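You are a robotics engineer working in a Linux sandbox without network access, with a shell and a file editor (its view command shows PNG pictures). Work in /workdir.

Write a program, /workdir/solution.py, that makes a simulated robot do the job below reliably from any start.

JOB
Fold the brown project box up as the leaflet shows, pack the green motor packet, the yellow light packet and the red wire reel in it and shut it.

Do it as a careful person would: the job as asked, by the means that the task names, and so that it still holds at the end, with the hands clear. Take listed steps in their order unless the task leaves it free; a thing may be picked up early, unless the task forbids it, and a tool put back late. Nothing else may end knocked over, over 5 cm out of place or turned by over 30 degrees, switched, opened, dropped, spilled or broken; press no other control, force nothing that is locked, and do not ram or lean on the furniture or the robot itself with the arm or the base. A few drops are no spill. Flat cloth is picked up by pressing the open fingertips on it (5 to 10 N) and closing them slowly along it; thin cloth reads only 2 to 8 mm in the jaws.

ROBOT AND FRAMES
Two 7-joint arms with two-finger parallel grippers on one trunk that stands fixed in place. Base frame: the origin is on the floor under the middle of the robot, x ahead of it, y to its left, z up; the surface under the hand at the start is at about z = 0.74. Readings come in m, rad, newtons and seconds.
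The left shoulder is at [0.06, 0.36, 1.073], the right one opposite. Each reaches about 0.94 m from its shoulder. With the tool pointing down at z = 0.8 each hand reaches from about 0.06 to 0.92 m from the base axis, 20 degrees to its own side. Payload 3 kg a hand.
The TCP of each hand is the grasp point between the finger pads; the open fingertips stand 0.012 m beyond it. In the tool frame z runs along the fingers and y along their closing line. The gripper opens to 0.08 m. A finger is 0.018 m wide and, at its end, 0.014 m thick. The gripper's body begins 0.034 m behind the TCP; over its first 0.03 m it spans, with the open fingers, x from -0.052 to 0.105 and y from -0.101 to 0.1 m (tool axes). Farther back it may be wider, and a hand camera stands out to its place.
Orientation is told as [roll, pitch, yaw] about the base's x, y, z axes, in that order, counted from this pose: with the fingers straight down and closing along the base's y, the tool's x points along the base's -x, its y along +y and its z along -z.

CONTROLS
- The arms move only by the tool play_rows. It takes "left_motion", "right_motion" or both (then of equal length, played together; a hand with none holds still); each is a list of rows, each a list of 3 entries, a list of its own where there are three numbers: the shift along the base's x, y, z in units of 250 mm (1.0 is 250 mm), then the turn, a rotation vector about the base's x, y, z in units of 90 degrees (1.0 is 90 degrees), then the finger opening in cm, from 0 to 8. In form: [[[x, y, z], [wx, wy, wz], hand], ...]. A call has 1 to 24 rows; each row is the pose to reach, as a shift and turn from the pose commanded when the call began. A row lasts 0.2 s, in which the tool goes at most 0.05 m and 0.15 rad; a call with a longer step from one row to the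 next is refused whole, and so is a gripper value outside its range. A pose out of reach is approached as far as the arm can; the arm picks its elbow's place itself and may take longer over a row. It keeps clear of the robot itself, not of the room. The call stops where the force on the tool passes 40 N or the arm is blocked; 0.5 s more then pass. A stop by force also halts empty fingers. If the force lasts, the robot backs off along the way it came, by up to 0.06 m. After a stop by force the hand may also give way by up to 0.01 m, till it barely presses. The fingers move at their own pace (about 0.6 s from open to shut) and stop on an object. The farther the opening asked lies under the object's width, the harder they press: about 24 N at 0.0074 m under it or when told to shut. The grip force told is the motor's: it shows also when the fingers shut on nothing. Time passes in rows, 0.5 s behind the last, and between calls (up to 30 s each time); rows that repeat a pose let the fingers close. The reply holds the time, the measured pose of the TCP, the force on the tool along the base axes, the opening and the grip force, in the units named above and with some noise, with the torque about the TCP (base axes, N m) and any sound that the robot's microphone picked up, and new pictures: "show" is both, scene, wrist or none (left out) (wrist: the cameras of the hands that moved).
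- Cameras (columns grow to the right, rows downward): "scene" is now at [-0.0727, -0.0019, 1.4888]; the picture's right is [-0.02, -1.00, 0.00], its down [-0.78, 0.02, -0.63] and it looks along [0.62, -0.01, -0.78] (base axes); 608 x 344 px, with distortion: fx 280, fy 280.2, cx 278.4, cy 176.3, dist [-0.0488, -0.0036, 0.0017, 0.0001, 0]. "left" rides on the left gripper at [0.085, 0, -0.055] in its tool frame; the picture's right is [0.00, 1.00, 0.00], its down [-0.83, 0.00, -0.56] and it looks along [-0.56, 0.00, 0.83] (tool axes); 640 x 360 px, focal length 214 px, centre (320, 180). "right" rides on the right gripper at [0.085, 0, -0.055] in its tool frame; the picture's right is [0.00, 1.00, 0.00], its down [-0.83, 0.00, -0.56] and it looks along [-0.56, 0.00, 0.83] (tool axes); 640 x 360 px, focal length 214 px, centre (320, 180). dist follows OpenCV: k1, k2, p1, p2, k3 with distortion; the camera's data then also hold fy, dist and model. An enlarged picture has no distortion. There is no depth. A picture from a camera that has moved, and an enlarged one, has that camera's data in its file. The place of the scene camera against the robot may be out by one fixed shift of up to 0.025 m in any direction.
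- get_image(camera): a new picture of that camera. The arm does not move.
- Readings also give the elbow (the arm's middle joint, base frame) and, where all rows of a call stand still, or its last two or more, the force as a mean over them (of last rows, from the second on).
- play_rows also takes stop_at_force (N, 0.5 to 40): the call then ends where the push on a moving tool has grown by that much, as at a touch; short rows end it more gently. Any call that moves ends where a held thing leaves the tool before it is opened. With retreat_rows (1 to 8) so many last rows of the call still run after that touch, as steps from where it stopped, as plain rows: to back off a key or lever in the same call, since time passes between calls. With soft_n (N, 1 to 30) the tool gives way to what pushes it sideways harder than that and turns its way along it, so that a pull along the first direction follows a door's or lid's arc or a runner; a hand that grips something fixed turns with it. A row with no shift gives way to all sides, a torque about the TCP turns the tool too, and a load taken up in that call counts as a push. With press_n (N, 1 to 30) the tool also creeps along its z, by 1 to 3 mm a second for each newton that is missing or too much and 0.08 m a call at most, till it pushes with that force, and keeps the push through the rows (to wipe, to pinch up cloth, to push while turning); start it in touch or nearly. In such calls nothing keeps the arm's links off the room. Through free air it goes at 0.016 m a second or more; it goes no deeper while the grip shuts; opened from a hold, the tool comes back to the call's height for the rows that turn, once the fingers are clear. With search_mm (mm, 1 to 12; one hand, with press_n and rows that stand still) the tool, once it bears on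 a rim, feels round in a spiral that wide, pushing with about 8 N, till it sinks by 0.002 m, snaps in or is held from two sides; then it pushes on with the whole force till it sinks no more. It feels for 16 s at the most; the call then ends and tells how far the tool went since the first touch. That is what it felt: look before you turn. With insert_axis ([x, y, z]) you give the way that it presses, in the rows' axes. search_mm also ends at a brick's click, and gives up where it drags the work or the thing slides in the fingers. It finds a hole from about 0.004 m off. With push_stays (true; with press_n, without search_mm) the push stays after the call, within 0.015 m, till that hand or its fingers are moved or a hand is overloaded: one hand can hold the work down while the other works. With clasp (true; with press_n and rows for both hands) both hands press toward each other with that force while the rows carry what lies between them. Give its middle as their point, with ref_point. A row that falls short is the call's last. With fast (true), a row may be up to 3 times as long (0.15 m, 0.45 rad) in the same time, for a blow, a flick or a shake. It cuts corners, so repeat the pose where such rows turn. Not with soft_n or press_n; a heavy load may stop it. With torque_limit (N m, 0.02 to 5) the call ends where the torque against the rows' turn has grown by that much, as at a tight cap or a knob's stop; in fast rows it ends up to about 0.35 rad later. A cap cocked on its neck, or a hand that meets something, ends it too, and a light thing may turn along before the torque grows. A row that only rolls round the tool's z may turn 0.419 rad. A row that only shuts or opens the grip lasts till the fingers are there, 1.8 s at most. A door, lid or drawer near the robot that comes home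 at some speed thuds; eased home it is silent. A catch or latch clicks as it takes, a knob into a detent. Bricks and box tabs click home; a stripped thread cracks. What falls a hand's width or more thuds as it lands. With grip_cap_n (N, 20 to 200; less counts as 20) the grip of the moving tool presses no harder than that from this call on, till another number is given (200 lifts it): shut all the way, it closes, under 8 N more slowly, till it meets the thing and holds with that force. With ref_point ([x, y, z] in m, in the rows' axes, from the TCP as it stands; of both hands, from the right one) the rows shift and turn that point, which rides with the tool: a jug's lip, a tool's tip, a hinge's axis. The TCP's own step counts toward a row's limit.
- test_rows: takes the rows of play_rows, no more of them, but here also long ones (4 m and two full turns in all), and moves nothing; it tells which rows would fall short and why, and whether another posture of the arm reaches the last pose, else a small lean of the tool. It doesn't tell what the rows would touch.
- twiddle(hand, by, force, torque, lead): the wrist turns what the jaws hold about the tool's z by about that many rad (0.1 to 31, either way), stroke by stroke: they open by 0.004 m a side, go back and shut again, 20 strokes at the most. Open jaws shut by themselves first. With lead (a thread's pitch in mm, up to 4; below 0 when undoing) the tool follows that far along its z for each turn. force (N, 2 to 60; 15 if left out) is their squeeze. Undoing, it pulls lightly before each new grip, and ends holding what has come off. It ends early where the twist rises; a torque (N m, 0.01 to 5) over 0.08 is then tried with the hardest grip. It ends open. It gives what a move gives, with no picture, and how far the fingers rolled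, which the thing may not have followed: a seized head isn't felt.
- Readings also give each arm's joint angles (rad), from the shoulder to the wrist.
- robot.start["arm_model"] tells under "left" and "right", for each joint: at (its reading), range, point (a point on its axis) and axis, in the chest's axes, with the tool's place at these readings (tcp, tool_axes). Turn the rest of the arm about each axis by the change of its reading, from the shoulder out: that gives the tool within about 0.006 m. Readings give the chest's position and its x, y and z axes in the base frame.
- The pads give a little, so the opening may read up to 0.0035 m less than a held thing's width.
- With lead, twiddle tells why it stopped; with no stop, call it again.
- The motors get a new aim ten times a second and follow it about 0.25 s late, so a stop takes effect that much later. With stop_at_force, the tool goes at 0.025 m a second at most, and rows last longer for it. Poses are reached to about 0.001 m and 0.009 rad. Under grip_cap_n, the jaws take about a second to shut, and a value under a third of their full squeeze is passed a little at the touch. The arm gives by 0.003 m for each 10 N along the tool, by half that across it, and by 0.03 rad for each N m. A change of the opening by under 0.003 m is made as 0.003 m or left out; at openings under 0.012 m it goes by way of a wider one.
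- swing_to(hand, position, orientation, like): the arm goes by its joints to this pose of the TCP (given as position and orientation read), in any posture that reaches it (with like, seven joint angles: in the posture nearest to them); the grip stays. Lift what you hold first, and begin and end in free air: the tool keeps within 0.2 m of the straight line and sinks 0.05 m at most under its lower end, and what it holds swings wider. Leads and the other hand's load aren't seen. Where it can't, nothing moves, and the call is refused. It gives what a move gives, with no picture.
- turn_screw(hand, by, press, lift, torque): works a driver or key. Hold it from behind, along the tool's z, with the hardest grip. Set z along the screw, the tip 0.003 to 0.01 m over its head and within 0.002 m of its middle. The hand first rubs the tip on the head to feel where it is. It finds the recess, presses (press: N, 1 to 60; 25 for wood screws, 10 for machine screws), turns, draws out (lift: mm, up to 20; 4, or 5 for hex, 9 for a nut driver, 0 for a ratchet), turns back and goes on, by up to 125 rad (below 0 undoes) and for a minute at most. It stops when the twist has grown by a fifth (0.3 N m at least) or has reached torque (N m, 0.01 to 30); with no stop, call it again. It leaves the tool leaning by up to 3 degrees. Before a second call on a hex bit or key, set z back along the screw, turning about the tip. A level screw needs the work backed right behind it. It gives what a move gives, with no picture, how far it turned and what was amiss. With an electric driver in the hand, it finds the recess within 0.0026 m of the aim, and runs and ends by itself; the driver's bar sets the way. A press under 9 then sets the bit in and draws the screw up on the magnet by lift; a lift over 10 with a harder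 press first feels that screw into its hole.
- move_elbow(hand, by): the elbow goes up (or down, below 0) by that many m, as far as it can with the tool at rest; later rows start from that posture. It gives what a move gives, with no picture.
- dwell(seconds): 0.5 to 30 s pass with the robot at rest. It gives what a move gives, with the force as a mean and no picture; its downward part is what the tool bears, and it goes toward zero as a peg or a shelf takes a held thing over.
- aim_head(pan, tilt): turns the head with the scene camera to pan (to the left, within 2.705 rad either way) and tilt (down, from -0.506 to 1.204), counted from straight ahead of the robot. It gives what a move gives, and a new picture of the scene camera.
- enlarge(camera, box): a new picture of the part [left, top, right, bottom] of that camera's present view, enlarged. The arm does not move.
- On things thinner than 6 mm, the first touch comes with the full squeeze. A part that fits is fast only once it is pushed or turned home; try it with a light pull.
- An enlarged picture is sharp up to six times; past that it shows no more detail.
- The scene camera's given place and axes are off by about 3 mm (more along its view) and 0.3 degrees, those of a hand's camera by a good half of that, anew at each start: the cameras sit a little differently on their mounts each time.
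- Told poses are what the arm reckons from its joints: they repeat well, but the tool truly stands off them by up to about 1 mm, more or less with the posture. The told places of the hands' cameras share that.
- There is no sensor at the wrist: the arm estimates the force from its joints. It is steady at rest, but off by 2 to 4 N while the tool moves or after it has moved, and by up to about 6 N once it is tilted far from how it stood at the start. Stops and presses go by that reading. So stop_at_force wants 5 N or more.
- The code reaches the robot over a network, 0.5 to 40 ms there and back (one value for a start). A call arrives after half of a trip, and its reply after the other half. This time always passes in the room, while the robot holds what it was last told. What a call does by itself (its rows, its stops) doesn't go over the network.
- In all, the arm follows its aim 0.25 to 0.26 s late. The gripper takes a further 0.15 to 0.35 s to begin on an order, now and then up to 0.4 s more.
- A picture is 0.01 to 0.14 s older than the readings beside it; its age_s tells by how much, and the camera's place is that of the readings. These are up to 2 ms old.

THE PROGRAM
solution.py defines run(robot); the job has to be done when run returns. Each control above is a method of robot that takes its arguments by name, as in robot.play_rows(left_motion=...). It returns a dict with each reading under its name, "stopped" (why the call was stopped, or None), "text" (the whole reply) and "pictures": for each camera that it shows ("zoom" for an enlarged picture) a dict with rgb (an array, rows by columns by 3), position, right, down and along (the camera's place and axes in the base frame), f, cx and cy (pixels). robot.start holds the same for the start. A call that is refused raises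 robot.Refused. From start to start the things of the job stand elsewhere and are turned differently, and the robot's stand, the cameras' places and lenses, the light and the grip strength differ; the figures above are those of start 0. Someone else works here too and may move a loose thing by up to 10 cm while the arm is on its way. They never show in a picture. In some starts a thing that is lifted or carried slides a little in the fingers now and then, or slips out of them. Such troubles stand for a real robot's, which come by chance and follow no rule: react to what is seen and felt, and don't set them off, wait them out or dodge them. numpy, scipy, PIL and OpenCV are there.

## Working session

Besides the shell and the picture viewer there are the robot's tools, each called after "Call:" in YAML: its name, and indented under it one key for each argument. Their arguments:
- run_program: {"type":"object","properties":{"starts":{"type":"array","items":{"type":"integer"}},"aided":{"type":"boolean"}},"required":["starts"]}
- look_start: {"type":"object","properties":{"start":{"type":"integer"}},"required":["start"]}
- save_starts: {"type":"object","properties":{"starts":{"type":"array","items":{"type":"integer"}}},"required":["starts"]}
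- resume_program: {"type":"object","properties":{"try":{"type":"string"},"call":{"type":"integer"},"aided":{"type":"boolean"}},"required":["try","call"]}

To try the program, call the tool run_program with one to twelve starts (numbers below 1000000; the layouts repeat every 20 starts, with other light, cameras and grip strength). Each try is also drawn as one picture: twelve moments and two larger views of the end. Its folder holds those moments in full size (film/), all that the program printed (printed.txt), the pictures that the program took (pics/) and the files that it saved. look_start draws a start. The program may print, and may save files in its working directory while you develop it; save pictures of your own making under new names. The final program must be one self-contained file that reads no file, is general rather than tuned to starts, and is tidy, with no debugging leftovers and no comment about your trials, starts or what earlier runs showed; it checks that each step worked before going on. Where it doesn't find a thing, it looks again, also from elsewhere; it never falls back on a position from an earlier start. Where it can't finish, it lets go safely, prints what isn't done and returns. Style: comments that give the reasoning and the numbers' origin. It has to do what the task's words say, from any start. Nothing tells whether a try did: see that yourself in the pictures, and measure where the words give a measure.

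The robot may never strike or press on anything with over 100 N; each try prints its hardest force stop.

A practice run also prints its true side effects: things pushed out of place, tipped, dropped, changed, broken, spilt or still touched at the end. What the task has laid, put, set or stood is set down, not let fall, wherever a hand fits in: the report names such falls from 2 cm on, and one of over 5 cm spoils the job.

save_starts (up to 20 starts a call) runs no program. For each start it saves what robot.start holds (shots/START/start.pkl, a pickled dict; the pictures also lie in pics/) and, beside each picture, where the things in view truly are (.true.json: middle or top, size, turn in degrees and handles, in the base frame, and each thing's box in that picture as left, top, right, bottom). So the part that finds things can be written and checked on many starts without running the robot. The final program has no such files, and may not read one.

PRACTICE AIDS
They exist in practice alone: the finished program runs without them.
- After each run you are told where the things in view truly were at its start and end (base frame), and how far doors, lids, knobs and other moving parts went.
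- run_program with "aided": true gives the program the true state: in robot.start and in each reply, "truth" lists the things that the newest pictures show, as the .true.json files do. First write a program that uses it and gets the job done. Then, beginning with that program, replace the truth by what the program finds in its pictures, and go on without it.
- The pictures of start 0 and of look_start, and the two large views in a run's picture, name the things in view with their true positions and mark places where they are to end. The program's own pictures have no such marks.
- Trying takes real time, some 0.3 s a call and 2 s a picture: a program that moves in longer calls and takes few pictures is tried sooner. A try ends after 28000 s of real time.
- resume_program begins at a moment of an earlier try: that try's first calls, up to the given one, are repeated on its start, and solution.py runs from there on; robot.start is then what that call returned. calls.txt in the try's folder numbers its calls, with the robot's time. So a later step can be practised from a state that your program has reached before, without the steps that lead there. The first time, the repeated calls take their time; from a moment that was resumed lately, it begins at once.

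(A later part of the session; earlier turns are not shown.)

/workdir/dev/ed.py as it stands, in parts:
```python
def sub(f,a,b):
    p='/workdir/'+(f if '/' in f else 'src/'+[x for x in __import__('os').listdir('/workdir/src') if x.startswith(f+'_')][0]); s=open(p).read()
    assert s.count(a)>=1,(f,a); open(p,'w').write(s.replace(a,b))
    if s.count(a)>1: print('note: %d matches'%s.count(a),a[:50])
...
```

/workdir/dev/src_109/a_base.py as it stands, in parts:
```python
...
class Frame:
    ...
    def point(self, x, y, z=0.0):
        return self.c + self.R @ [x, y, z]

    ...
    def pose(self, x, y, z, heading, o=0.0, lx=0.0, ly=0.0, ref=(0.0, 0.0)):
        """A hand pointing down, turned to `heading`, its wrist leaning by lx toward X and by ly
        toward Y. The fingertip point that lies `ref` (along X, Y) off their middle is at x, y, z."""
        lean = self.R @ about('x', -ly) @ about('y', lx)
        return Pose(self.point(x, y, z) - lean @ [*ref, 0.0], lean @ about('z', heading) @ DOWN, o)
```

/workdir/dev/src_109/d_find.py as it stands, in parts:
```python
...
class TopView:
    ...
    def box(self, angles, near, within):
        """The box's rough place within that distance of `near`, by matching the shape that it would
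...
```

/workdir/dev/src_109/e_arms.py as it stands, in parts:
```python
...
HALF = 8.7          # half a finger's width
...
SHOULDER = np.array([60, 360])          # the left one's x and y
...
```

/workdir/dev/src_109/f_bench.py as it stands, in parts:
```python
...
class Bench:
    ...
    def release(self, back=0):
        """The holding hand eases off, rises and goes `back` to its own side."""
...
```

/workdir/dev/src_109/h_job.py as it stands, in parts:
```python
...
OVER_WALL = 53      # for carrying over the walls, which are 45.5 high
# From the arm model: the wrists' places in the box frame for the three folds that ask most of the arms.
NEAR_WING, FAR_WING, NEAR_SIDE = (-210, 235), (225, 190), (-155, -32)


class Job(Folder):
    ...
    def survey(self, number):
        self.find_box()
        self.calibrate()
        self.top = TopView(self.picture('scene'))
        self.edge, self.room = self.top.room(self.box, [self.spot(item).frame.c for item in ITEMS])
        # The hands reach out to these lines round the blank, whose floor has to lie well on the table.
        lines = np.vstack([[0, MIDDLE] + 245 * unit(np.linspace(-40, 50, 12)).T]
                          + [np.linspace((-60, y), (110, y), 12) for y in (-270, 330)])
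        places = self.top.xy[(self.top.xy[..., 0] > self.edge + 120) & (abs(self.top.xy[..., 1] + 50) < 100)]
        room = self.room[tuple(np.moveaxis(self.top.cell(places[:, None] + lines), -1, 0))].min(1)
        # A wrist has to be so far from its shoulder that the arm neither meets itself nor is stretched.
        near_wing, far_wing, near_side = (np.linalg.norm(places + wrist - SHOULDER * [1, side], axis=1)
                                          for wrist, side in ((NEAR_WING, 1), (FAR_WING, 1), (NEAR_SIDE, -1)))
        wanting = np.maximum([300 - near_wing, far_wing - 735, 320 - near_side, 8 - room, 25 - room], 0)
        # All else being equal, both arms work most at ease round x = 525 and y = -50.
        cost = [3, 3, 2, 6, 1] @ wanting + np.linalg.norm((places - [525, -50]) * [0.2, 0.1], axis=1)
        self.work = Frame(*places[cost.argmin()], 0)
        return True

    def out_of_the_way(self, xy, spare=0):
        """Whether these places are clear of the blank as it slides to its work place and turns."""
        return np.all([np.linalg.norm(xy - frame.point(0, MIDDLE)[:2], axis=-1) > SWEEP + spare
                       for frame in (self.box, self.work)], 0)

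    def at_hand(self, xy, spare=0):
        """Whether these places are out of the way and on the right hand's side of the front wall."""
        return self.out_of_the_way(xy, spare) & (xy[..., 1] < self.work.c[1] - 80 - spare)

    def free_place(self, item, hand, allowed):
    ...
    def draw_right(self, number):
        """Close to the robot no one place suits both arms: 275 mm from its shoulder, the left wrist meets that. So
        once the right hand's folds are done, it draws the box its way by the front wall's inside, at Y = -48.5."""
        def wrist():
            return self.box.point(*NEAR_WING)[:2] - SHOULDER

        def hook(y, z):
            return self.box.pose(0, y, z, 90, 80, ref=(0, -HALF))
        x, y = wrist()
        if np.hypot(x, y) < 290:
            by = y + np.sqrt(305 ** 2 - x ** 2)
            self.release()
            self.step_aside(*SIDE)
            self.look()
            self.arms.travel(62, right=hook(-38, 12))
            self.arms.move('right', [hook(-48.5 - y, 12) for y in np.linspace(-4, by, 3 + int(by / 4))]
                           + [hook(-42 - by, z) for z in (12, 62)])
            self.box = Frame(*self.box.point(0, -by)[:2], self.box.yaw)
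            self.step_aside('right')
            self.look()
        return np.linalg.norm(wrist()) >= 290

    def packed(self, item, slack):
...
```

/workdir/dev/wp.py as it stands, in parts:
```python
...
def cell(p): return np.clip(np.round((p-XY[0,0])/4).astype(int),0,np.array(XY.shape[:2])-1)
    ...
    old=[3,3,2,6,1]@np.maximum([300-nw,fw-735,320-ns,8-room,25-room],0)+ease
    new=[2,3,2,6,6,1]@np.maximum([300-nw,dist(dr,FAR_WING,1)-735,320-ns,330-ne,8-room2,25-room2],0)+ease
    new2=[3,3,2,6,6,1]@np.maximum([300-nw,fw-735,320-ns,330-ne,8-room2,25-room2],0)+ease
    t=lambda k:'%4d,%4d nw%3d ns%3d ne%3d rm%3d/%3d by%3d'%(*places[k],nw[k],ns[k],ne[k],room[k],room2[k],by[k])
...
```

```bash
cd /workdir && for w in "[1.5,3,2,4,10,1]" "[2,3,2,6,12,1]" "[1,3,2,3,6,1]"; do echo "$w"; sed "s/new2=\[3,3,2,6,6,1\]/new2=$w/" dev/wp.py > /tmp/wp.py; python3 /tmp/wp.py | grep -v same; done
echo "room at work place only"; for w in "[1,3,2,3,6,1]" "[1.5,3,2,4,6,1]"; do echo $w; sed "s/new2=\[3,3,2,6,6,1\]/new2=$w/; s/330-ne,8-room2,25-room2\],0)+ease/330-ne,8-room,25-room],0)+ease/" dev/wp.py > /tmp/wp.py; python3 /tmp/wp.py | grep -v same; done
```

```text
[1.5,3,2,4,10,1]
10 2110 |  452,-124 nw308 ns312 ne326 rm  8/  8 by  0 |  448,-104 nw290 ns323 ne331 rm  8/  8 by 18
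10 2130 |  456,-112 nw301 ns323 ne334 rm  8/  8 by  4 |  452,-112 nw298 ns320 ne331 rm 12/ 11 by  7
19 2119 |  412, -96 nw262 ns304 ne305 rm  8/ -8 by 48 |  408, -48 nw221 ns340 ne331 rm 20/ -5 by 98
19 2119 |  412, -96 nw262 ns304 ne305 rm  8/ -8 by 48 |  408, -48 nw221 ns340 ne331 rm 20/ -5 by 98
19 2139 |  408,-112 nw274 ns289 ne293 rm  8/ -4 by 34 |  408, -48 nw221 ns340 ne331 rm 21/ -4 by 98
19 2159 |  412, -96 nw262 ns304 ne305 rm  8/ -8 by 48 |  408, -48 nw221 ns340 ne331 rm 21/ -4 by 98
[2,3,2,6,12,1]
10 2110 |  452,-124 nw308 ns312 ne326 rm  8/  8 by  0 |  448,-104 nw290 ns323 ne331 rm  8/  8 by 18
19 2119 |  412, -96 nw262 ns304 ne305 rm  8/ -8 by 48 |  408, -48 nw221 ns340 ne331 rm 20/ -5 by 98
19 2119 |  412, -96 nw262 ns304 ne305 rm  8/ -8 by 48 |  408, -48 nw221 ns340 ne331 rm 20/ -5 by 98
19 2139 |  408,-112 nw274 ns289 ne293 rm  8/ -4 by 34 |  408, -48 nw221 ns340 ne331 rm 21/ -4 by 98
19 2159 |  412, -96 nw262 ns304 ne305 rm  8/ -8 by 48 |  408, -48 nw221 ns340 ne331 rm 21/ -4 by 98
[1,3,2,3,6,1]
10 2110 |  452,-124 nw308 ns312 ne326 rm  8/  8 by  0 |  448,-104 nw290 ns323 ne331 rm  8/  8 by 18
10 2130 |  456,-112 nw301 ns323 ne334 rm  8/  8 by  4 |  452,-112 nw298 ns320 ne331 rm 12/ 11 by  7
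19 2119 |  412, -96 nw262 ns304 ne305 rm  8/ -8 by 48 |  408, -48 nw221 ns340 ne331 rm 20/ -5 by 98
19 2119 |  412, -96 nw262 ns304 ne305 rm  8/ -8 by 48 |  408, -48 nw221 ns340 ne331 rm 20/ -5 by 98
19 2139 |  408,-112 nw274 ns289 ne293 rm  8/ -4 by 34 |  408, -48 nw221 ns340 ne331 rm 21/ -4 by 98
19 2159 |  412, -96 nw262 ns304 ne305 rm  8/ -8 by 48 |  408, -48 nw221 ns340 ne331 rm 21/ -4 by 98
room at work place only
[1,3,2,3,6,1]
 6 2106 |  484, -88 nw301 ns360 ne370 rm 26/ 25 by  4 |  488, -80 nw299 ns368 ne378 rm 25/ 23 by  8
10 2110 |  452,-124 nw308 ns312 ne326 rm  8/  8 by  0 |  456, -96 nw288 ns334 ne342 rm  8/  4 by 20
10 2130 |  456,-112 nw301 ns323 ne334 rm  8/  8 by  4 |  452,-112 nw298 ns320 ne331 rm 12/ 11 by  7
19 2119 |  412, -96 nw262 ns304 ne305 rm  8/ -8 by 48 |  420, -64 nw241 ns334 ne330 rm  8/-14 by 76
19 2119 |  412, -96 nw262 ns304 ne305 rm  8/ -8 by 48 |  420, -64 nw241 ns334 ne330 rm  8/-14 by 76
19 2139 |  408,-112 nw274 ns289 ne293 rm  8/ -4 by 34 |  420, -60 nw238 ns337 ne332 rm  8/-16 by 80
19 2159 |  412, -96 nw262 ns304 ne305 rm  8/ -8 by 48 |  420, -60 nw238 ns337 ne332 rm  8/-14 by 80
[1.5,3,2,4,6,1]
10 2110 |  452,-124 nw308 ns312 ne326 rm  8/  8 by  0 |  448,-104 nw290 ns323 ne331 rm  8/  8 by 18
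10 2130 |  456,-112 nw301 ns323 ne334 rm  8/  8 by  4 |  452,-112 nw298 ns320 ne331 rm 12/ 11 by  7
19 2119 |  412, -96 nw262 ns304 ne305 rm  8/ -8 by 48 |  420, -64 nw241 ns334 ne330 rm  8/-14 by 76
19 2119 |  412, -96 nw262 ns304 ne305 rm  8/ -8 by 48 |  420, -64 nw241 ns334 ne330 rm  8/-14 by 76
19 2139 |  408,-112 nw274 ns289 ne293 rm  8/ -4 by 34 |  420, -60 nw238 ns337 ne332 rm  8/-16 by 80
19 2159 |  412, -96 nw262 ns304 ne305 rm  8/ -8 by 48 |  420, -60 nw238 ns337 ne332 rm  8/-14 by 80
```

```bash
cd /workdir && python3 - <<'EOF'
exec(open('/workdir/dev/ed.py').read())
sub('h','''# From the arm model: the wrists' places in the box frame for the three folds that ask most of the arms.
NEAR_WING, FAR_WING, NEAR_SIDE = (-210, 235), (225, 190), (-155, -32)
''','''# From the arm model: the wrists' places in the box frame for the four folds that ask most of the arms.
NEAR_WING, FAR_WING, NEAR_SIDE, NEAR_EAR = (-210, 235), (225, 190), (-155, -32), (-98, -95)


def crowding(wrist):
    """How far the left wrist has to go to the right to be 305 mm from its shoulder: at 275 it meets that."""
    x, y = (wrist - SHOULDER).T
    return np.maximum(y + np.sqrt(np.maximum(305 ** 2 - x ** 2, 0)), 0)
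''')
sub('h','''        room = self.room[tuple(np.moveaxis(self.top.cell(places[:, None] + lines), -1, 0))].min(1)
        # A wrist has to be so far from its shoulder that the arm neither meets itself nor is stretched.
        near_wing, far_wing, near_side = (np.linalg.norm(places + wrist - SHOULDER * [1, side], axis=1)
                                          for wrist, side in ((NEAR_WING, 1), (FAR_WING, 1), (NEAR_SIDE, -1)))
        wanting = np.maximum([300 - near_wing, far_wing - 735, 320 - near_side, 8 - room, 25 - room], 0)
        # All else being equal, both arms work most at ease round x = 525 and y = -50.
        cost = [3, 3, 2, 6, 1] @ wanting + np.linalg.norm((places - [525, -50]) * [0.2, 0.1], axis=1)
''','''        # There also has to be room where the box will be drawn to, if the left arm needs that.
        stops = np.array([places, places - np.outer(crowding(places + NEAR_WING), [0, 1])])
        room = self.room[tuple(np.moveaxis(self.top.cell(stops[:, :, None] + lines), -1, 0))].min((0, 2))
        # A wrist has to be so far from its shoulder that the arm neither meets itself nor is stretched.
        near_wing, far_wing, near_side, near_ear = (
            np.linalg.norm(places + wrist - SHOULDER * [1, side], axis=1)
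            for wrist, side in ((NEAR_WING, 1), (FAR_WING, 1), (NEAR_SIDE, -1), (NEAR_EAR, -1)))
        wanting = np.maximum([300 - near_wing, far_wing - 735, 320 - near_side, 330 - near_ear, 8 - room, 25 - room], 0)
        # The near wing weighs little, as drawing the box makes up for it. All else being equal, both arms
        # work most at ease round x = 525 and y = -50.
        cost = [1.5, 3, 2, 4, 10, 1] @ wanting + np.linalg.norm((places - [525, -50]) * [0.2, 0.1], axis=1)
''')
sub('h','''        """Whether these places are out of the way and on the right hand's side of the front wall."""
        return self.out_of_the_way(xy, spare) & (xy[..., 1] < self.work.c[1] - 80 - spare)
''','''        """Whether these places are out of the way and on the right hand's side of where the front wall will end up."""
        y = self.work.c[1] - crowding(self.work.point(*NEAR_WING)[:2])
        return self.out_of_the_way(xy, spare) & (xy[..., 1] < y - 80 - spare)
''')
sub('h','''        """Close to the robot no one place suits both arms: 275 mm from its shoulder, the left wrist meets that. So
        once the right hand's folds are done, it draws the box its way by the front wall's inside, at Y = -48.5."""
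        def wrist():
            return self.box.point(*NEAR_WING)[:2] - SHOULDER

        def hook(y, z):
            return self.box.pose(0, y, z, 90, 80, ref=(0, -HALF))
        x, y = wrist()
        if np.hypot(x, y) < 290:
            by = y + np.sqrt(305 ** 2 - x ** 2)
            self.release()
''','''        """Close to the robot no one place suits both arms. So once the right hand's folds are done, it draws
        the box its way by the front wall's inside, at Y = -48.5. Half of the left wrist's margin may go."""
        def wanted():
            return crowding(self.box.point(*NEAR_WING)[:2])

        def hook(y, z):
            return self.box.pose(0, y, z, 90, 80, ref=(0, -HALF))
        by = wanted()
        if by > 17:
            self.release()
''')
sub('h','''        return np.linalg.norm(wrist()) >= 290
''','''        return wanted() <= 17
''')
EOF
awk 'length>120{print FILENAME": "FNR}' src/*; dev/build; diff dev/src_109/h_job.py src/h_job.py | head -80
```

```text
1753 lines
8,9c8,15
< # From the arm model: the wrists' places in the box frame for the three folds that ask most of the arms.
< NEAR_WING, FAR_WING, NEAR_SIDE = (-210, 235), (225, 190), (-155, -32)
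---
> # From the arm model: the wrists' places in the box frame for the four folds that ask most of the arms.
> NEAR_WING, FAR_WING, NEAR_SIDE, NEAR_EAR = (-210, 235), (225, 190), (-155, -32), (-98, -95)
> 
> 
> def crowding(wrist):
>     """How far the left wrist has to go to the right to be 305 mm from its shoulder: at 275 it meets that."""
>     x, y = (wrist - SHOULDER).T
>     return np.maximum(y + np.sqrt(np.maximum(305 ** 2 - x ** 2, 0)), 0)
60c66,68
<         room = self.room[tuple(np.moveaxis(self.top.cell(places[:, None] + lines), -1, 0))].min(1)
---
>         # There also has to be room where the box will be drawn to, if the left arm needs that.
>         stops = np.array([places, places - np.outer(crowding(places + NEAR_WING), [0, 1])])
>         room = self.room[tuple(np.moveaxis(self.top.cell(stops[:, :, None] + lines), -1, 0))].min((0, 2))
62,66c70,76
<         near_wing, far_wing, near_side = (np.linalg.norm(places + wrist - SHOULDER * [1, side], axis=1)
<                                           for wrist, side in ((NEAR_WING, 1), (FAR_WING, 1), (NEAR_SIDE, -1)))
<         wanting = np.maximum([300 - near_wing, far_wing - 735, 320 - near_side, 8 - room, 25 - room], 0)
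<         # All else being equal, both arms work most at ease round x = 525 and y = -50.
<         cost = [3, 3, 2, 6, 1] @ wanting + np.linalg.norm((places - [525, -50]) * [0.2, 0.1], axis=1)
---
>         near_wing, far_wing, near_side, near_ear = (
>             np.linalg.norm(places + wrist - SHOULDER * [1, side], axis=1)
>             for wrist, side in ((NEAR_WING, 1), (FAR_WING, 1), (NEAR_SIDE, -1), (NEAR_EAR, -1)))
>         wanting = np.maximum([300 - near_wing, far_wing - 735, 320 - near_side, 330 - near_ear, 8 - room, 25 - room], 0)
>         # The near wing weighs little, as drawing the box makes up for it. All else being equal, both arms
>         # work most at ease round x = 525 and y = -50.
>         cost = [1.5, 3, 2, 4, 10, 1] @ wanting + np.linalg.norm((places - [525, -50]) * [0.2, 0.1], axis=1)
76,77c86,88
<         """Whether these places are out of the way and on the right hand's side of the front wall."""
<         return self.out_of_the_way(xy, spare) & (xy[..., 1] < self.work.c[1] - 80 - spare)
---
>         """Whether these places are out of the way and on the right hand's side of where the front wall will end up."""
>         y = self.work.c[1] - crowding(self.work.point(*NEAR_WING)[:2])
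>         return self.out_of_the_way(xy, spare) & (xy[..., 1] < y - 80 - spare)
242,245c253,256
<         """Close to the robot no one place suits both arms: 275 mm from its shoulder, the left wrist meets that. So
<         once the right hand's folds are done, it draws the box its way by the front wall's inside, at Y = -48.5."""
<         def wrist():
<             return self.box.point(*NEAR_WING)[:2] - SHOULDER
---
>         """Close to the robot no one place suits both arms. So once the right hand's folds are done, it draws
>         the box its way by the front wall's inside, at Y = -48.5. Half of the left wrist's margin may go."""
>         def wanted():
>             return crowding(self.box.point(*NEAR_WING)[:2])
249,251c260,261
<         x, y = wrist()
<         if np.hypot(x, y) < 290:
<             by = y + np.sqrt(305 ** 2 - x ** 2)
---
>         by = wanted()
>         if by > 17:
261c271
<         return np.linalg.norm(wrist()) >= 290
---
>         return wanted() <= 17
```

Call:
run_program:
  starts: [3139,2159,2119,2179,2199,2219,2110,2150]
  aided: true

```text
start 3139: the program ran to its end; ended at 876 s after 470 calls; force stops 0; side effects: none; picture: runs/113_start3139/film.png
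truly, at the start (base frame, m): brown project box middle [0.478, 0.084, 0.741], turned 110.0 degrees; green motor packet middle [0.38, 0.276, 0.75], turned 41.0 degrees; brown project box inside top [0.476, 0.083, 0.743], turned 110.0 degrees; yellow light packet middle [0.567, 0.345, 0.749], turned -97.0 degrees; red wire reel middle [0.452, -0.148, 0.75], turned 160.0 degrees; box leaflet middle [0.781, 0.015, 0.873], turned -104.0 degrees; brown project box left front ear middle [0.59, 0.007, 0.741], turned to -0.0 degrees (shut 90.0, open 0.0); brown project box left side middle [0.515, -0.02, 0.741], turned to 0.0 degrees (shut 90.0, open 0.0); brown project box left back ear middle [0.442, -0.046, 0.741], turned to 0.0 degrees (shut 90.0, open 0.0); deck spacer middle [0.486, 0.62, 0.766], turned 90.0 degrees; brown project box right front ear middle [0.516, 0.215, 0.741], turned to -0.0 degrees (shut 90.0, open 0.0); brass thumb nut middle [0.426, 0.62, 0.754], turned 90.0 degrees; brown project box front wall middle [0.551, 0.11, 0.741], turned to -0.0 degrees (shut 90.0, open 0.0); brown project box wall top middle [0.575, 0.118, 0.741], turned to -0.0 degrees (shut 90.0, open 0.0); brown project box inner wall middle [0.598, 0.127, 0.741], turned to -0.0 degrees (shut 90.0, open 0.0); brown project box right side middle [0.44, 0.188, 0.741], turned to 0.0 degrees (shut 90.0, open 0.0)
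truly, at the end (base frame, m): brown project box inside top [0.404, -0.151, 0.743], turned 0.0 degrees; yellow light packet middle [0.366, -0.168, 0.752], turned -89.0 degrees; brown project box wall top middle [0.404, -0.206, 0.785], turned to 87.8 degrees (shut 90.0, open 0.0); brown project box front wall middle [0.404, -0.21, 0.763], turned to 89.4 degrees (shut 90.0, open 0.0); brown project box inner wall middle [0.404, -0.203, 0.764], turned to 92.7 degrees (shut 90.0, open 0.0); brown project box lid flap middle [0.404, -0.199, 0.767], turned to 85.0 degrees (shut 90.0, open 0.0); deck spacer middle [0.486, 0.62, 0.766], turned 90.0 degrees; brass thumb nut middle [0.426, 0.62, 0.754], turned 90.0 degrees; brown project box lid middle [0.403, -0.146, 0.785], turned to 92.9 degrees (shut 90.0, open 0.0); brown project box right lid wing middle [0.486, -0.147, 0.769], turned to 98.4 degrees (shut 90.0, open 0.0); rover battery middle [0.366, 0.627, 0.755], turned -90.0 degrees; brown project box right side middle [0.492, -0.152, 0.763], turned to 91.5 degrees (shut 90.0, open 0.0); deck spacer middle [0.486, 0.67, 0.766], turned 90.0 degrees; brass thumb nut middle [0.426, 0.67, 0.754], turned 90.0 degrees; brown project box left lid wing middle [0.32, -0.149, 0.769], turned to 94.1 degrees (shut 90.0, open 0.0); brown project box left side middle [0.315, -0.153, 0.763], turned to 90.6 degrees (shut 90.0, open 0.0)
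truly, parts that move: brown project box left front ear turns from 90 (shut) to 0 (open) degrees: -0 at the start, -29.8 to 154.6 on the way, 89.6 at the end; brown project box left side turns from 90 (shut) to 0 (open) degrees: 0 at the start, 0 to 148.9 on the way, 90.6 at the end; brown project box left back ear turns from 90 (shut) to 0 (open) degrees: 0 at the start, -30.4 to 156.3 on the way, 89.4 at the end; brown project box right front ear turns from 90 (shut) to 0 (open) degrees: -0 at the start, -33.9 to 172 on the way, 89.6 at the end; brown project box front wall turns from 90 (shut) to 0 (open) degrees: -0 at the start, -0 to 90.6 on the way, 89.4 at the end; brown project box wall top turns from 90 (shut) to 0 (open) degrees: -0 at the start, -0.5 to 97.8 on the way, 87.8 at the end; brown project box inner wall turns from 90 (shut) to 0 (open) degrees: -0 at the start, -0.2 to 107.4 on the way, 92.7 at the end; brown project box right side turns from 90 (shut) to 0 (open) degrees: 0 at the start, 0 to 149.9 on the way, 91.5 at the end
While trying to turn the blank: the left hand fell short of its aim.

start 2159: the program ran to its end; ended at 925 s after 480 calls; force stops 0; side effects: none; picture: runs/113_start2159/film.png
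truly, at the start (base frame, m): brown project box middle [0.478, 0.084, 0.741], turned 110.0 degrees; green motor packet middle [0.38, 0.276, 0.75], turned 41.0 degrees; brown project box inside top [0.476, 0.083, 0.743], turned 110.0 degrees; yellow light packet middle [0.567, 0.345, 0.749], turned -97.0 degrees; red wire reel middle [0.452, -0.148, 0.75], turned 160.0 degrees; box leaflet middle [0.781, 0.015, 0.873], turned -104.0 degrees; brown project box left front ear middle [0.59, 0.007, 0.741], turned to -0.0 degrees (shut 90.0, open 0.0); brown project box left side middle [0.515, -0.02, 0.741], turned to 0.0 degrees (shut 90.0, open 0.0); brown project box right front ear middle [0.516, 0.215, 0.741], turned to -0.0 degrees (shut 90.0, open 0.0); brown project box right side middle [0.44, 0.188, 0.741], turned to 0.0 degrees (shut 90.0, open 0.0); brown project box left back ear middle [0.442, -0.046, 0.741], turned to 0.0 degrees (shut 90.0, open 0.0); deck spacer middle [0.486, 0.62, 0.766], turned 90.0 degrees; brass thumb nut middle [0.426, 0.62, 0.754], turned 90.0 degrees; brown project box right back ear middle [0.367, 0.162, 0.741], turned to 0.0 degrees (shut 90.0, open 0.0); rover battery middle [0.366, 0.627, 0.755], turned -90.0 degrees; brown project box front wall middle [0.551, 0.11, 0.741], turned to -0.0 degrees (shut 90.0, open 0.0)
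truly, at the end (base frame, m): brown project box middle [0.419, -0.141, 0.742], turned 4.0 degrees; brown project box inside top [0.419, -0.139, 0.743], turned 4.0 degrees; yellow light packet middle [0.383, -0.155, 0.752], turned -86.0 degrees; brown project box wall top middle [0.423, -0.194, 0.784], turned to 95.0 degrees (shut 90.0, open 0.0); brown project box front wall middle [0.423, -0.197, 0.763], turned to 89.4 degrees (shut 90.0, open 0.0); brown project box inner wall middle [0.422, -0.19, 0.763], turned to 84.0 degrees (shut 90.0, open 0.0); brown project box lid flap middle [0.422, -0.186, 0.767], turned to 86.2 degrees (shut 90.0, open 0.0); deck spacer middle [0.486, 0.62, 0.766], turned 90.0 degrees; brass thumb nut middle [0.426, 0.62, 0.754], turned 90.0 degrees; rover battery middle [0.366, 0.627, 0.755], turned -90.0 degrees; brown project box lid middle [0.418, -0.133, 0.784], turned to 93.2 degrees (shut 90.0, open 0.0); deck spacer middle [0.486, 0.67, 0.766], turned 90.0 degrees; brown project box right lid wing middle [0.501, -0.13, 0.769], turned to 96.7 degrees (shut 90.0, open 0.0); brown project box right side middle [0.507, -0.134, 0.763], turned to 90.3 degrees (shut 90.0, open 0.0); brass thumb nut middle [0.426, 0.67, 0.754], turned 90.0 degrees; brown project box left lid wing middle [0.336, -0.142, 0.769], turned to 96.9 degrees (shut 90.0, open 0.0)
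truly, parts that move: brown project box left front ear turns from 90 (shut) to 0 (open) degrees: -0 at the start, -35.3 to 155.6 on the way, 89.6 at the end; brown project box left side turns from 90 (shut) to 0 (open) degrees: 0 at the start, -0.2 to 150.2 on the way, 91.4 at the end; brown project box right front ear turns from 90 (shut) to 0 (open) degrees: -0 at the start, -29.4 to 154.9 on the way, 89.6 at the end; brown project box right side turns from 90 (shut) to 0 (open) degrees: 0 at the start, 0 to 148.8 on the way, 90.3 at the end; brown project box left back ear turns from 90 (shut) to 0 (open) degrees: 0 at the start, -35.9 to 155.1 on the way, 89.4 at the end; brown project box right back ear turns from 90 (shut) to 0 (open) degrees: 0 at the start, -30 to 155.7 on the way, 89.3 at the end; brown project box front wall turns from 90 (shut) to 0 (open) degrees: -0 at the start, -0 to 90.6 on the way, 89.4 at the end; brown project box left lid wing turns from 90 (shut) to 0 (open) degrees: 0 at the start, -0.4 to 163.9 on the way, 96.9 at the end
Not yet able to fold the far wing.

start 2119: the program ran to its end; ended at 884 s after 483 calls; force stops 0; side effects: none; picture: runs/113_start2119/film.png
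truly, at the start (base frame, m): brown project box middle [0.478, 0.084, 0.741], turned 110.0 degrees; green motor packet middle [0.38, 0.276, 0.75], turned 41.0 degrees; brown project box inside top [0.476, 0.083, 0.743], turned 110.0 degrees; yellow light packet middle [0.567, 0.345, 0.749], turned -97.0 degrees; red wire reel middle [0.452, -0.148, 0.75], turned 160.0 degrees; box leaflet middle [0.781, 0.015, 0.873], turned -104.0 degrees; brown project box left front ear middle [0.59, 0.007, 0.741], turned to -0.0 degrees (shut 90.0, open 0.0); brown project box left side middle [0.515, -0.02, 0.741], turned to 0.0 degrees (shut 90.0, open 0.0); brown project box right side middle [0.44, 0.188, 0.741], turned to 0.0 degrees (shut 90.0, open 0.0); brown project box left back ear middle [0.442, -0.046, 0.741], turned to 0.0 degrees (shut 90.0, open 0.0); brown project box right front ear middle [0.516, 0.215, 0.741], turned to -0.0 degrees (shut 90.0, open 0.0); brown project box right back ear middle [0.367, 0.162, 0.741], turned to 0.0 degrees (shut 90.0, open 0.0); brown project box front wall middle [0.551, 0.11, 0.741], turned to -0.0 degrees (shut 90.0, open 0.0); brown project box wall top middle [0.575, 0.119, 0.741], turned to -0.0 degrees (shut 90.0, open 0.0); brown project box inner wall middle [0.598, 0.127, 0.741], turned to -0.0 degrees (shut 90.0, open 0.0); brown project box left lid wing middle [0.366, -0.062, 0.741], turned to 0.0 degrees (shut 90.0, open 0.0)
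truly, at the end (base frame, m): brown project box middle [0.409, -0.15, 0.741], turned 2.0 degrees; yellow light packet middle [0.372, -0.165, 0.752], turned -88.0 degrees; brown project box wall top middle [0.41, -0.204, 0.784], turned to 95.0 degrees (shut 90.0, open 0.0); brown project box front wall middle [0.41, -0.207, 0.763], turned to 89.3 degrees (shut 90.0, open 0.0); brown project box inner wall middle [0.41, -0.2, 0.763], turned to 84.1 degrees (shut 90.0, open 0.0); brown project box lid flap middle [0.41, -0.195, 0.767], turned to 86.2 degrees (shut 90.0, open 0.0); deck spacer middle [0.486, 0.62, 0.766], turned 90.0 degrees; brass thumb nut middle [0.426, 0.62, 0.754], turned 90.0 degrees; brown project box lid middle [0.408, -0.143, 0.784], turned to 93.2 degrees (shut 90.0, open 0.0); rover battery middle [0.366, 0.627, 0.755], turned -90.0 degrees; brown project box right lid wing middle [0.492, -0.143, 0.769], turned to 92.2 degrees (shut 90.0, open 0.0); brown project box right side middle [0.498, -0.147, 0.763], turned to 89.8 degrees (shut 90.0, open 0.0); deck spacer middle [0.486, 0.67, 0.766], turned 90.0 degrees; brown project box left lid wing middle [0.325, -0.148, 0.769], turned to 95.3 degrees (shut 90.0, open 0.0); brass thumb nut middle [0.426, 0.67, 0.754], turned 90.0 degrees; brown project box left side middle [0.32, -0.153, 0.763], turned to 91.5 degrees (shut 90.0, open 0.0)
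truly, parts that move: brown project box left front ear turns from 90 (shut) to 0 (open) degrees: -0 at the start, -36.2 to 155.3 on the way, 89.6 at the end; brown project box left side turns from 90 (shut) to 0 (open) degrees: 0 at the start, -0.7 to 150.5 on the way, 91.5 at the end; brown project box right side turns from 90 (shut) to 0 (open) degrees: 0 at the start, -0.2 to 148.7 on the way, 89.8 at the end; brown project box left back ear turns from 90 (shut) to 0 (open) degrees: 0 at the start, -36.8 to 167.5 on the way, 89.4 at the end; brown project box right front ear turns from 90 (shut) to 0 (open) degrees: -0 at the start, -28.8 to 158.2 on the way, 89.5 at the end; brown project box right back ear turns from 90 (shut) to 0 (open) degrees: 0 at the start, -29.4 to 156.6 on the way, 89.3 at the end; brown project box front wall turns from 90 (shut) to 0 (open) degrees: -0 at the start, -0 to 90.6 on the way, 89.3 at the end; brown project box wall top turns from 90 (shut) to 0 (open) degrees: -0 at the start, -0.3 to 97.7 on the way, 95 at the end
While trying to turn the blank: the left hand fell short of its aim.

start 2179: the program ran to its end; ended at 987 s after 560 calls; force stops 1, the hardest at 40 N; side effects: none; picture: runs/113_start2179/film.png
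truly, at the start (base frame, m): brown project box middle [0.478, 0.084, 0.741], turned 110.0 degrees; green motor packet middle [0.38, 0.276, 0.75], turned 41.0 degrees; brown project box inside top [0.476, 0.083, 0.743], turned 110.0 degrees; yellow light packet middle [0.567, 0.345, 0.749], turned -97.0 degrees; red wire reel middle [0.452, -0.148, 0.75], turned 160.0 degrees; brown project box left back ear middle [0.442, -0.046, 0.741], turned to 0.0 degrees (shut 90.0, open 0.0); brown project box left side middle [0.515, -0.02, 0.741], turned to 0.0 degrees (shut 90.0, open 0.0); brown project box left lid wing middle [0.366, -0.062, 0.741], turned to 0.0 degrees (shut 90.0, open 0.0); brown project box left front ear middle [0.59, 0.007, 0.741], turned to -0.0 degrees (shut 90.0, open 0.0); brown project box back wall middle [0.404, 0.058, 0.741], turned to -0.0 degrees (shut 90.0, open 0.0); brown project box right front ear middle [0.516, 0.215, 0.741], turned to -0.0 degrees (shut 90.0, open 0.0); brown project box lid middle [0.335, 0.033, 0.741], turned to -0.0 degrees (shut 90.0, open 0.0); brown project box front wall middle [0.551, 0.11, 0.741], turned to -0.0 degrees (shut 90.0, open 0.0); brown project box wall top middle [0.575, 0.119, 0.741], turned to -0.0 degrees (shut 90.0, open 0.0); deck spacer middle [0.486, 0.62, 0.766], turned 90.0 degrees; brown project box right side middle [0.44, 0.188, 0.741], turned to 0.0 degrees (shut 90.0, open 0.0)
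truly, at the end (base frame, m): brown project box middle [0.409, -0.147, 0.741], turned 2.0 degrees; green motor packet middle [0.446, -0.159, 0.753], turned -88.0 degrees; brown project box inside top [0.409, -0.145, 0.743], turned 2.0 degrees; yellow light packet middle [0.372, -0.161, 0.752], turned -88.0 degrees; red wire reel middle [0.408, -0.115, 0.753], turned 117.0 degrees; brown project box wall top middle [0.411, -0.201, 0.784], turned to 95.0 degrees (shut 90.0, open 0.0); brown project box front wall middle [0.411, -0.204, 0.763], turned to 89.3 degrees (shut 90.0, open 0.0); brown project box right front ear middle [0.472, -0.199, 0.762], turned to 89.6 degrees (shut 90.0, open 0.0); brown project box inner wall middle [0.411, -0.197, 0.763], turned to 84.1 degrees (shut 90.0, open 0.0); brown project box lid flap middle [0.411, -0.192, 0.767], turned to 86.2 degrees (shut 90.0, open 0.0); deck spacer middle [0.486, 0.62, 0.766], turned 90.0 degrees; brown project box left front ear middle [0.35, -0.202, 0.763], turned to 89.6 degrees (shut 90.0, open 0.0); brass thumb nut middle [0.426, 0.62, 0.754], turned 90.0 degrees; brown project box lid middle [0.409, -0.14, 0.784], turned to 93.2 degrees (shut 90.0, open 0.0); rover battery middle [0.366, 0.627, 0.755], turned -90.0 degrees; brown project box right lid wing middle [0.492, -0.14, 0.769], turned to 96.4 degrees (shut 90.0, open 0.0)
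truly, parts that move: brown project box left back ear turns from 90 (shut) to 0 (open) degrees: 0 at the start, -29 to 157.7 on the way, 89.4 at the end; brown project box left side turns from 90 (shut) to 0 (open) degrees: 0 at the start, 0 to 148.5 on the way, 90.8 at the end; brown project box left lid wing turns from 90 (shut) to 0 (open) degrees: 0 at the start, -0.2 to 162.7 on the way, 96.2 at the end; brown project box left front ear turns from 90 (shut) to 0 (open) degrees: -0 at the start, -28.4 to 172 on the way, 89.6 at the end; brown project box back wall turns from 90 (shut) to 0 (open) degrees: -0 at the start, -0.5 to 90.6 on the way, 86.6 at the end; brown project box right front ear turns from 90 (shut) to 0 (open) degrees: -0 at the start, -37.6 to 155.8 on the way, 89.6 at the end; brown project box lid turns from 90 (shut) to 0 (open) degrees: -0 at the start, -0.1 to 93.2 on the way, 93.2 at the end; brown project box front wall turns from 90 (shut) to 0 (open) degrees: -0 at the start, -0 to 90.6 on the way, 89.3 at the end
While trying to clear the table round the blank: the hand lost what it held.
While trying to turn the blank: the left hand fell short of its aim.
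While trying to bring the things round to the right: the hand lost what it held.
While trying to raise the front wall: stopped in row 4 (left hand): the force on the tool passed its limit at 40 N (the readings are from after the stop); the commanded pose is now the measured one.

start 2199: the program ran to its end; ended at 147 s after 134 calls; force stops 0; side effects: green motor packet was let fall 2 cm into its place; picture: runs/113_start2199/film.png
truly, at the start (base frame, m): brown project box middle [0.478, 0.084, 0.741], turned 110.0 degrees; green motor packet middle [0.38, 0.276, 0.75], turned 41.0 degrees; brown project box inside top [0.476, 0.083, 0.743], turned 110.0 degrees; yellow light packet middle [0.567, 0.345, 0.749], turned -97.0 degrees; red wire reel middle [0.452, -0.148, 0.75], turned 160.0 degrees; brown project box left back ear middle [0.442, -0.046, 0.741], turned to 0.0 degrees (shut 90.0, open 0.0); brown project box left side middle [0.515, -0.02, 0.741], turned to 0.0 degrees (shut 90.0, open 0.0); brown project box left lid wing middle [0.366, -0.062, 0.741], turned to 0.0 degrees (shut 90.0, open 0.0); brown project box left front ear middle [0.59, 0.007, 0.741], turned to -0.0 degrees (shut 90.0, open 0.0); brown project box back wall middle [0.404, 0.058, 0.741], turned to -0.0 degrees (shut 90.0, open 0.0); brown project box lid middle [0.335, 0.033, 0.741], turned to -0.0 degrees (shut 90.0, open 0.0); brown project box front wall middle [0.551, 0.11, 0.741], turned to -0.0 degrees (shut 90.0, open 0.0); brown project box right side middle [0.44, 0.188, 0.741], turned to 0.0 degrees (shut 90.0, open 0.0); brown project box right front ear middle [0.516, 0.215, 0.741], turned to -0.0 degrees (shut 90.0, open 0.0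); brown project box wall top middle [0.575, 0.118, 0.741], turned to -0.0 degrees (shut 90.0, open 0.0); brown project box right back ear middle [0.367, 0.162, 0.741], turned to 0.0 degrees (shut 90.0, open 0.0)
truly, at the end (base frame, m): brown project box middle [0.478, 0.084, 0.741], turned 110.0 degrees; green motor packet middle [0.321, 0.275, 0.75], turned 37.0 degrees; brown project box inside top [0.476, 0.083, 0.743], turned 110.0 degrees; yellow light packet middle [0.567, 0.345, 0.749], turned -97.0 degrees; red wire reel middle [0.452, -0.148, 0.75], turned 160.0 degrees; brown project box right front ear middle [0.516, 0.215, 0.741], turned to -0.0 degrees (shut 90.0, open 0.0); deck spacer middle [0.486, 0.62, 0.766], turned 90.0 degrees; brown project box right side middle [0.44, 0.188, 0.741], turned to 0.0 degrees (shut 90.0, open 0.0); deck spacer middle [0.486, 0.67, 0.766], turned 90.0 degrees; brown project box right back ear middle [0.367, 0.162, 0.741], turned to 0.0 degrees (shut 90.0, open 0.0); brass thumb nut middle [0.426, 0.67, 0.754], turned 90.0 degrees; rover parts board middle [0.421, 0.695, 0.752], turned -90.0 degrees; brown project box front wall middle [0.551, 0.11, 0.741], turned to -0.0 degrees (shut 90.0, open 0.0); brown project box wall top middle [0.575, 0.118, 0.741], turned to -0.0 degrees (shut 90.0, open 0.0); brown project box inner wall middle [0.598, 0.127, 0.741], turned to -0.0 degrees (shut 90.0, open 0.0); brown project box right lid wing middle [0.299, 0.126, 0.741], turned to 0.0 degrees (shut 90.0, open 0.0)
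truly, parts that move: brown project box left back ear turns from 90 (shut) to 0 (open) degrees: 0 at the start, 0 to 0 on the way, 0 at the end; brown project box left side turns from 90 (shut) to 0 (open) degrees: 0 at the start, 0 to 0 on the way, 0 at the end; brown project box left lid wing turns from 90 (shut) to 0 (open) degrees: 0 at the start, 0 to 0 on the way, 0 at the end; brown project box left front ear turns from 90 (shut) to 0 (open) degrees: -0 at the start, -0 to -0 on the way, -0 at the end; brown project box back wall turns from 90 (shut) to 0 (open) degrees: -0 at the start, -0 to -0 on the way, -0 at the end; brown project box lid turns from 90 (shut) to 0 (open) degrees: -0 at the start, -0 to -0 on the way, -0 at the end; brown project box front wall turns from 90 (shut) to 0 (open) degrees: -0 at the start, -0 to -0 on the way, -0 at the end; brown project box right side turns from 90 (shut) to 0 (open) degrees: 0 at the start, 0 to 0 on the way, 0 at the end
While trying to clear the table round the blank: the hand lost what it held.
While trying to clear the table round the blank: the left hand fell short of its aim.
While trying to clear the table round the blank: the left hand fell short of its aim.
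While trying to clear the table round the blank: the left hand fell short of its aim.
While trying to clear the table round the blank: the left hand fell short of its aim.
Not done: clear the table round the blank; turn the blank; bring the things round to the right; fold the far side; fold the near side; fold the near front ear; fold the far front ear; raise the front wall; lock the front wall; bring the box within the left arm's reach; fold the near back ear; fold the far back ear; raise the back wall; fold the near wing; fold the far wing; fold the flap; pack the green motor packet; pack the yellow light packet; pack the red wire reel; see that all is packed; shut the box.

start 2219: the program ran to its end; ended at 894 s after 482 calls; force stops 0; side effects: none; picture: runs/113_start2219/film.png
truly, at the start (base frame, m): brown project box middle [0.478, 0.084, 0.741], turned 110.0 degrees; green motor packet middle [0.38, 0.276, 0.75], turned 41.0 degrees; brown project box inside top [0.476, 0.083, 0.743], turned 110.0 degrees; yellow light packet middle [0.567, 0.345, 0.749], turned -97.0 degrees; red wire reel middle [0.452, -0.148, 0.75], turned 160.0 degrees; box leaflet middle [0.781, 0.015, 0.873], turned -104.0 degrees; deck spacer middle [0.486, 0.62, 0.766], turned 90.0 degrees; brown project box right front ear middle [0.516, 0.215, 0.741], turned to -0.0 degrees (shut 90.0, open 0.0); brown project box left side middle [0.515, -0.02, 0.741], turned to 0.0 degrees (shut 90.0, open 0.0); brown project box left front ear middle [0.59, 0.007, 0.741], turned to -0.0 degrees (shut 90.0, open 0.0); brown project box left back ear middle [0.442, -0.046, 0.741], turned to 0.0 degrees (shut 90.0, open 0.0); brass thumb nut middle [0.426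, 0.62, 0.754], turned 90.0 degrees; deck spacer middle [0.486, 0.67, 0.766], turned 90.0 degrees; brown project box right side middle [0.44, 0.188, 0.741], turned to 0.0 degrees (shut 90.0, open 0.0); rover battery middle [0.366, 0.627, 0.755], turned -90.0 degrees; brass thumb nut middle [0.426, 0.67, 0.754], turned 90.0 degrees
truly, at the end (base frame, m): brown project box middle [0.412, -0.153, 0.741], turned 3.0 degrees; brown project box inside top [0.412, -0.151, 0.743], turned 3.0 degrees; yellow light packet middle [0.374, -0.168, 0.752], turned -87.0 degrees; brown project box wall top middle [0.415, -0.206, 0.784], turned to 94.7 degrees (shut 90.0, open 0.0); brown project box front wall middle [0.415, -0.209, 0.763], turned to 89.3 degrees (shut 90.0, open 0.0); brown project box inner wall middle [0.415, -0.202, 0.763], turned to 84.3 degrees (shut 90.0, open 0.0); brown project box lid flap middle [0.415, -0.198, 0.767], turned to 86.2 degrees (shut 90.0, open 0.0); deck spacer middle [0.486, 0.62, 0.766], turned 90.0 degrees; brass thumb nut middle [0.426, 0.62, 0.754], turned 90.0 degrees; brown project box lid middle [0.411, -0.145, 0.784], turned to 93.1 degrees (shut 90.0, open 0.0); rover battery middle [0.366, 0.627, 0.755], turned -90.0 degrees; brown project box right lid wing middle [0.494, -0.143, 0.769], turned to 98.0 degrees (shut 90.0, open 0.0); brown project box right side middle [0.5, -0.147, 0.763], turned to 91.5 degrees (shut 90.0, open 0.0); deck spacer middle [0.486, 0.67, 0.766], turned 90.0 degrees; brown project box left lid wing middle [0.328, -0.153, 0.769], turned to 92.9 degrees (shut 90.0, open 0.0); brown project box left side middle [0.323, -0.158, 0.763], turned to 90.7 degrees (shut 90.0, open 0.0)
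truly, parts that move: brown project box right front ear turns from 90 (shut) to 0 (open) degrees: -0 at the start, -34.4 to 159 on the way, 89.6 at the end; brown project box left side turns from 90 (shut) to 0 (open) degrees: 0 at the start, 0 to 148.6 on the way, 90.7 at the end; brown project box left front ear turns from 90 (shut) to 0 (open) degrees: -0 at the start, -28.7 to 158.2 on the way, 89.6 at the end; brown project box left back ear turns from 90 (shut) to 0 (open) degrees: 0 at the start, -29.3 to 154.8 on the way, 89.3 at the end; brown project box right side turns from 90 (shut) to 0 (open) degrees: 0 at the start, 0 to 150.1 on the way, 91.5 at the end; brown project box right back ear turns from 90 (shut) to 0 (open) degrees: 0 at the start, -35 to 154.6 on the way, 89.4 at the end; brown project box front wall turns from 90 (shut) to 0 (open) degrees: -0 at the start, -0 to 90.6 on the way, 89.3 at the end; brown project box left lid wing turns from 90 (shut) to 0 (open) degrees: 0 at the start, 0 to 162.5 on the way, 92.9 at the end

start 2110: the program ran to its end; ended at 883 s after 489 calls; force stops 0; side effects: none; picture: runs/113_start2110/film.png
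truly, at the start (base frame, m): brown project box middle [0.451, -0.045, 0.741], turned 61.0 degrees; green motor packet middle [0.404, 0.215, 0.75], turned 106.0 degrees; brown project box inside top [0.449, -0.044, 0.743], turned 61.0 degrees; yellow light packet middle [0.536, 0.211, 0.749], turned -65.0 degrees; red wire reel middle [0.496, -0.288, 0.75], turned -26.0 degrees; brown project box left front ear middle [0.468, -0.18, 0.741], turned to -0.0 degrees (shut 90.0, open 0.0); box leaflet middle [0.784, -0.19, 0.873], turned -100.0 degrees; brown project box inner wall middle [0.563, -0.106, 0.741], turned to -0.0 degrees (shut 90.0, open 0.0); brown project box wall top middle [0.541, -0.095, 0.741], turned to -0.0 degrees (shut 90.0, open 0.0); brown project box front wall middle [0.52, -0.083, 0.741], turned to -0.0 degrees (shut 90.0, open 0.0); brown project box left side middle [0.398, -0.142, 0.741], turned to 0.0 degrees (shut 90.0, open 0.0); deck spacer middle [0.486, 0.47, 0.766], turned 90.0 degrees; brown project box right front ear middle [0.575, 0.013, 0.741], turned to -0.0 degrees (shut 90.0, open 0.0); brown project box right side middle [0.504, 0.052, 0.741], turned to 0.0 degrees (shut 90.0, open 0.0); brown project box left back ear middle [0.33, -0.104, 0.741], turned to 0.0 degrees (shut 90.0, open 0.0); brown project box right back ear middle [0.436, 0.089, 0.741], turned to 0.0 degrees (shut 90.0, open 0.0)
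truly, at the end (base frame, m): brown project box middle [0.447, -0.107, 0.741], turned 2.0 degrees; yellow light packet middle [0.41, -0.122, 0.752], turned -89.0 degrees; deck spacer middle [0.486, 0.47, 0.766], turned 90.0 degrees; brass thumb nut middle [0.426, 0.47, 0.754], turned 90.0 degrees; deck spacer middle [0.486, 0.52, 0.766], turned 90.0 degrees; rover battery middle [0.366, 0.477, 0.755], turned -90.0 degrees; brass thumb nut middle [0.426, 0.52, 0.754], turned 90.0 degrees; rover parts board middle [0.421, 0.545, 0.752], turned -90.0 degrees; rover battery middle [0.366, 0.545, 0.755], turned -90.0 degrees; brown project box wall top middle [0.449, -0.161, 0.785], turned to 89.8 degrees (shut 90.0, open 0.0); rover deck middle [0.606, 0.556, 0.763], turned 0.0 degrees; brown project box front wall middle [0.449, -0.164, 0.763], turned to 89.3 degrees (shut 90.0, open 0.0); deck rest middle [0.606, 0.555, 0.748], turned -90.0 degrees; brown project box inner wall middle [0.448, -0.157, 0.763], turned to 89.7 degrees (shut 90.0, open 0.0); brown project box lid flap middle [0.448, -0.152, 0.767], turned to 86.0 degrees (shut 90.0, open 0.0); brown project box left front ear middle [0.387, -0.162, 0.762], turned to 89.6 degrees (shut 90.0, open 0.0)
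truly, parts that move: brown project box left front ear turns from 90 (shut) to 0 (open) degrees: -0 at the start, -27.8 to 155.3 on the way, 89.6 at the end; brown project box inner wall turns from 90 (shut) to 0 (open) degrees: -0 at the start, -0.8 to 107.6 on the way, 89.7 at the end; brown project box wall top turns from 90 (shut) to 0 (open) degrees: -0 at the start, -1.1 to 97.9 on the way, 89.8 at the end; brown project box front wall turns from 90 (shut) to 0 (open) degrees: -0 at the start, -0 to 90.6 on the way, 89.3 at the end; brown project box left side turns from 90 (shut) to 0 (open) degrees: 0 at the start, 0 to 148.3 on the way, 91.4 at the end; brown project box right front ear turns from 90 (shut) to 0 (open) degrees: -0 at the start, -28.5 to 155.1 on the way, 89.6 at the end; brown project box right side turns from 90 (shut) to 0 (open) degrees: 0 at the start, 0 to 148.6 on the way, 90.6 at the end; brown project box left back ear turns from 90 (shut) to 0 (open) degrees: 0 at the start, -28.2 to 155.6 on the way, 89.4 at the end
Not yet able to raise the front wall.

start 2150: the program ran to its end; ended at 896 s after 496 calls; force stops 1, the hardest at 40 N; side effects: none; picture: runs/113_start2150/film.png
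truly, at the start (base frame, m): brown project box middle [0.451, -0.045, 0.741], turned 61.0 degrees; green motor packet middle [0.404, 0.215, 0.75], turned 106.0 degrees; brown project box inside top [0.449, -0.044, 0.743], turned 61.0 degrees; yellow light packet middle [0.536, 0.212, 0.749], turned -65.0 degrees; red wire reel middle [0.496, -0.288, 0.75], turned -26.0 degrees; brown project box left front ear middle [0.468, -0.18, 0.741], turned to -0.0 degrees (shut 90.0, open 0.0); brown project box inner wall middle [0.563, -0.106, 0.741], turned to -0.0 degrees (shut 90.0, open 0.0); brown project box wall top middle [0.541, -0.094, 0.741], turned to -0.0 degrees (shut 90.0, open 0.0); brown project box front wall middle [0.52, -0.082, 0.741], turned to -0.0 degrees (shut 90.0, open 0.0); brown project box left side middle [0.398, -0.141, 0.741], turned to 0.0 degrees (shut 90.0, open 0.0); box leaflet middle [0.784, -0.189, 0.873], turned -100.0 degrees; deck spacer middle [0.486, 0.47, 0.766], turned 90.0 degrees; brown project box left back ear middle [0.33, -0.104, 0.741], turned to 0.0 degrees (shut 90.0, open 0.0); brown project box right front ear middle [0.575, 0.013, 0.741], turned to -0.0 degrees (shut 90.0, open 0.0); brown project box right side middle [0.504, 0.052, 0.741], turned to 0.0 degrees (shut 90.0, open 0.0); deck spacer middle [0.486, 0.52, 0.766], turned 90.0 degrees
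truly, at the end (base frame, m): brown project box middle [0.453, -0.112, 0.741], turned 2.0 degrees; green motor packet middle [0.492, -0.124, 0.753], turned 92.0 degrees; brown project box inside top [0.453, -0.111, 0.743], turned 2.0 degrees; yellow light packet middle [0.418, -0.126, 0.752], turned -87.0 degrees; red wire reel middle [0.453, -0.081, 0.753], turned -69.0 degrees; deck spacer middle [0.486, 0.47, 0.766], turned 90.0 degrees; brass thumb nut middle [0.426, 0.47, 0.754], turned 90.0 degrees; deck spacer middle [0.486, 0.52, 0.766], turned 90.0 degrees; rover battery middle [0.366, 0.477, 0.755], turned -90.0 degrees; brass thumb nut middle [0.426, 0.52, 0.754], turned 90.0 degrees; rover parts board middle [0.421, 0.545, 0.752], turned -90.0 degrees; rover battery middle [0.366, 0.545, 0.755], turned -90.0 degrees; brown project box wall top middle [0.456, -0.166, 0.785], turned to 90.5 degrees (shut 90.0, open 0.0); rover deck middle [0.606, 0.556, 0.763], turned 0.0 degrees; brown project box front wall middle [0.456, -0.169, 0.763], turned to 89.3 degrees (shut 90.0, open 0.0); brown project box inner wall middle [0.456, -0.162, 0.763], turned to 88.7 degrees (shut 90.0, open 0.0)
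truly, parts that move: brown project box left front ear turns from 90 (shut) to 0 (open) degrees: -0 at the start, -40 to 155.9 on the way, 89.6 at the end; brown project box inner wall turns from 90 (shut) to 0 (open) degrees: -0 at the start, -0.2 to 109.5 on the way, 88.7 at the end; brown project box wall top turns from 90 (shut) to 0 (open) degrees: -0 at the start, -0.5 to 98.3 on the way, 90.5 at the end; brown project box front wall turns from 90 (shut) to 0 (open) degrees: -0 at the start, -0 to 90.6 on the way, 89.3 at the end; brown project box left side turns from 90 (shut) to 0 (open) degrees: 0 at the start, -0.4 to 151.4 on the way, 90.8 at the end; brown project box left back ear turns from 90 (shut) to 0 (open) degrees: 0 at the start, -40.5 to 154.8 on the way, 89.4 at the end; brown project box right front ear turns from 90 (shut) to 0 (open) degrees: -0 at the start, -27.8 to 158.3 on the way, 89.6 at the end; brown project box right side turns from 90 (shut) to 0 (open) degrees: 0 at the start, 0 to 148.3 on the way, 91.4 at the end
While trying to lock the front wall: stopped in row 2 (right hand): the force on the tool passed its limit at 40 N (the readings are from after the stop); the commanded pose is now the measured one.
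```

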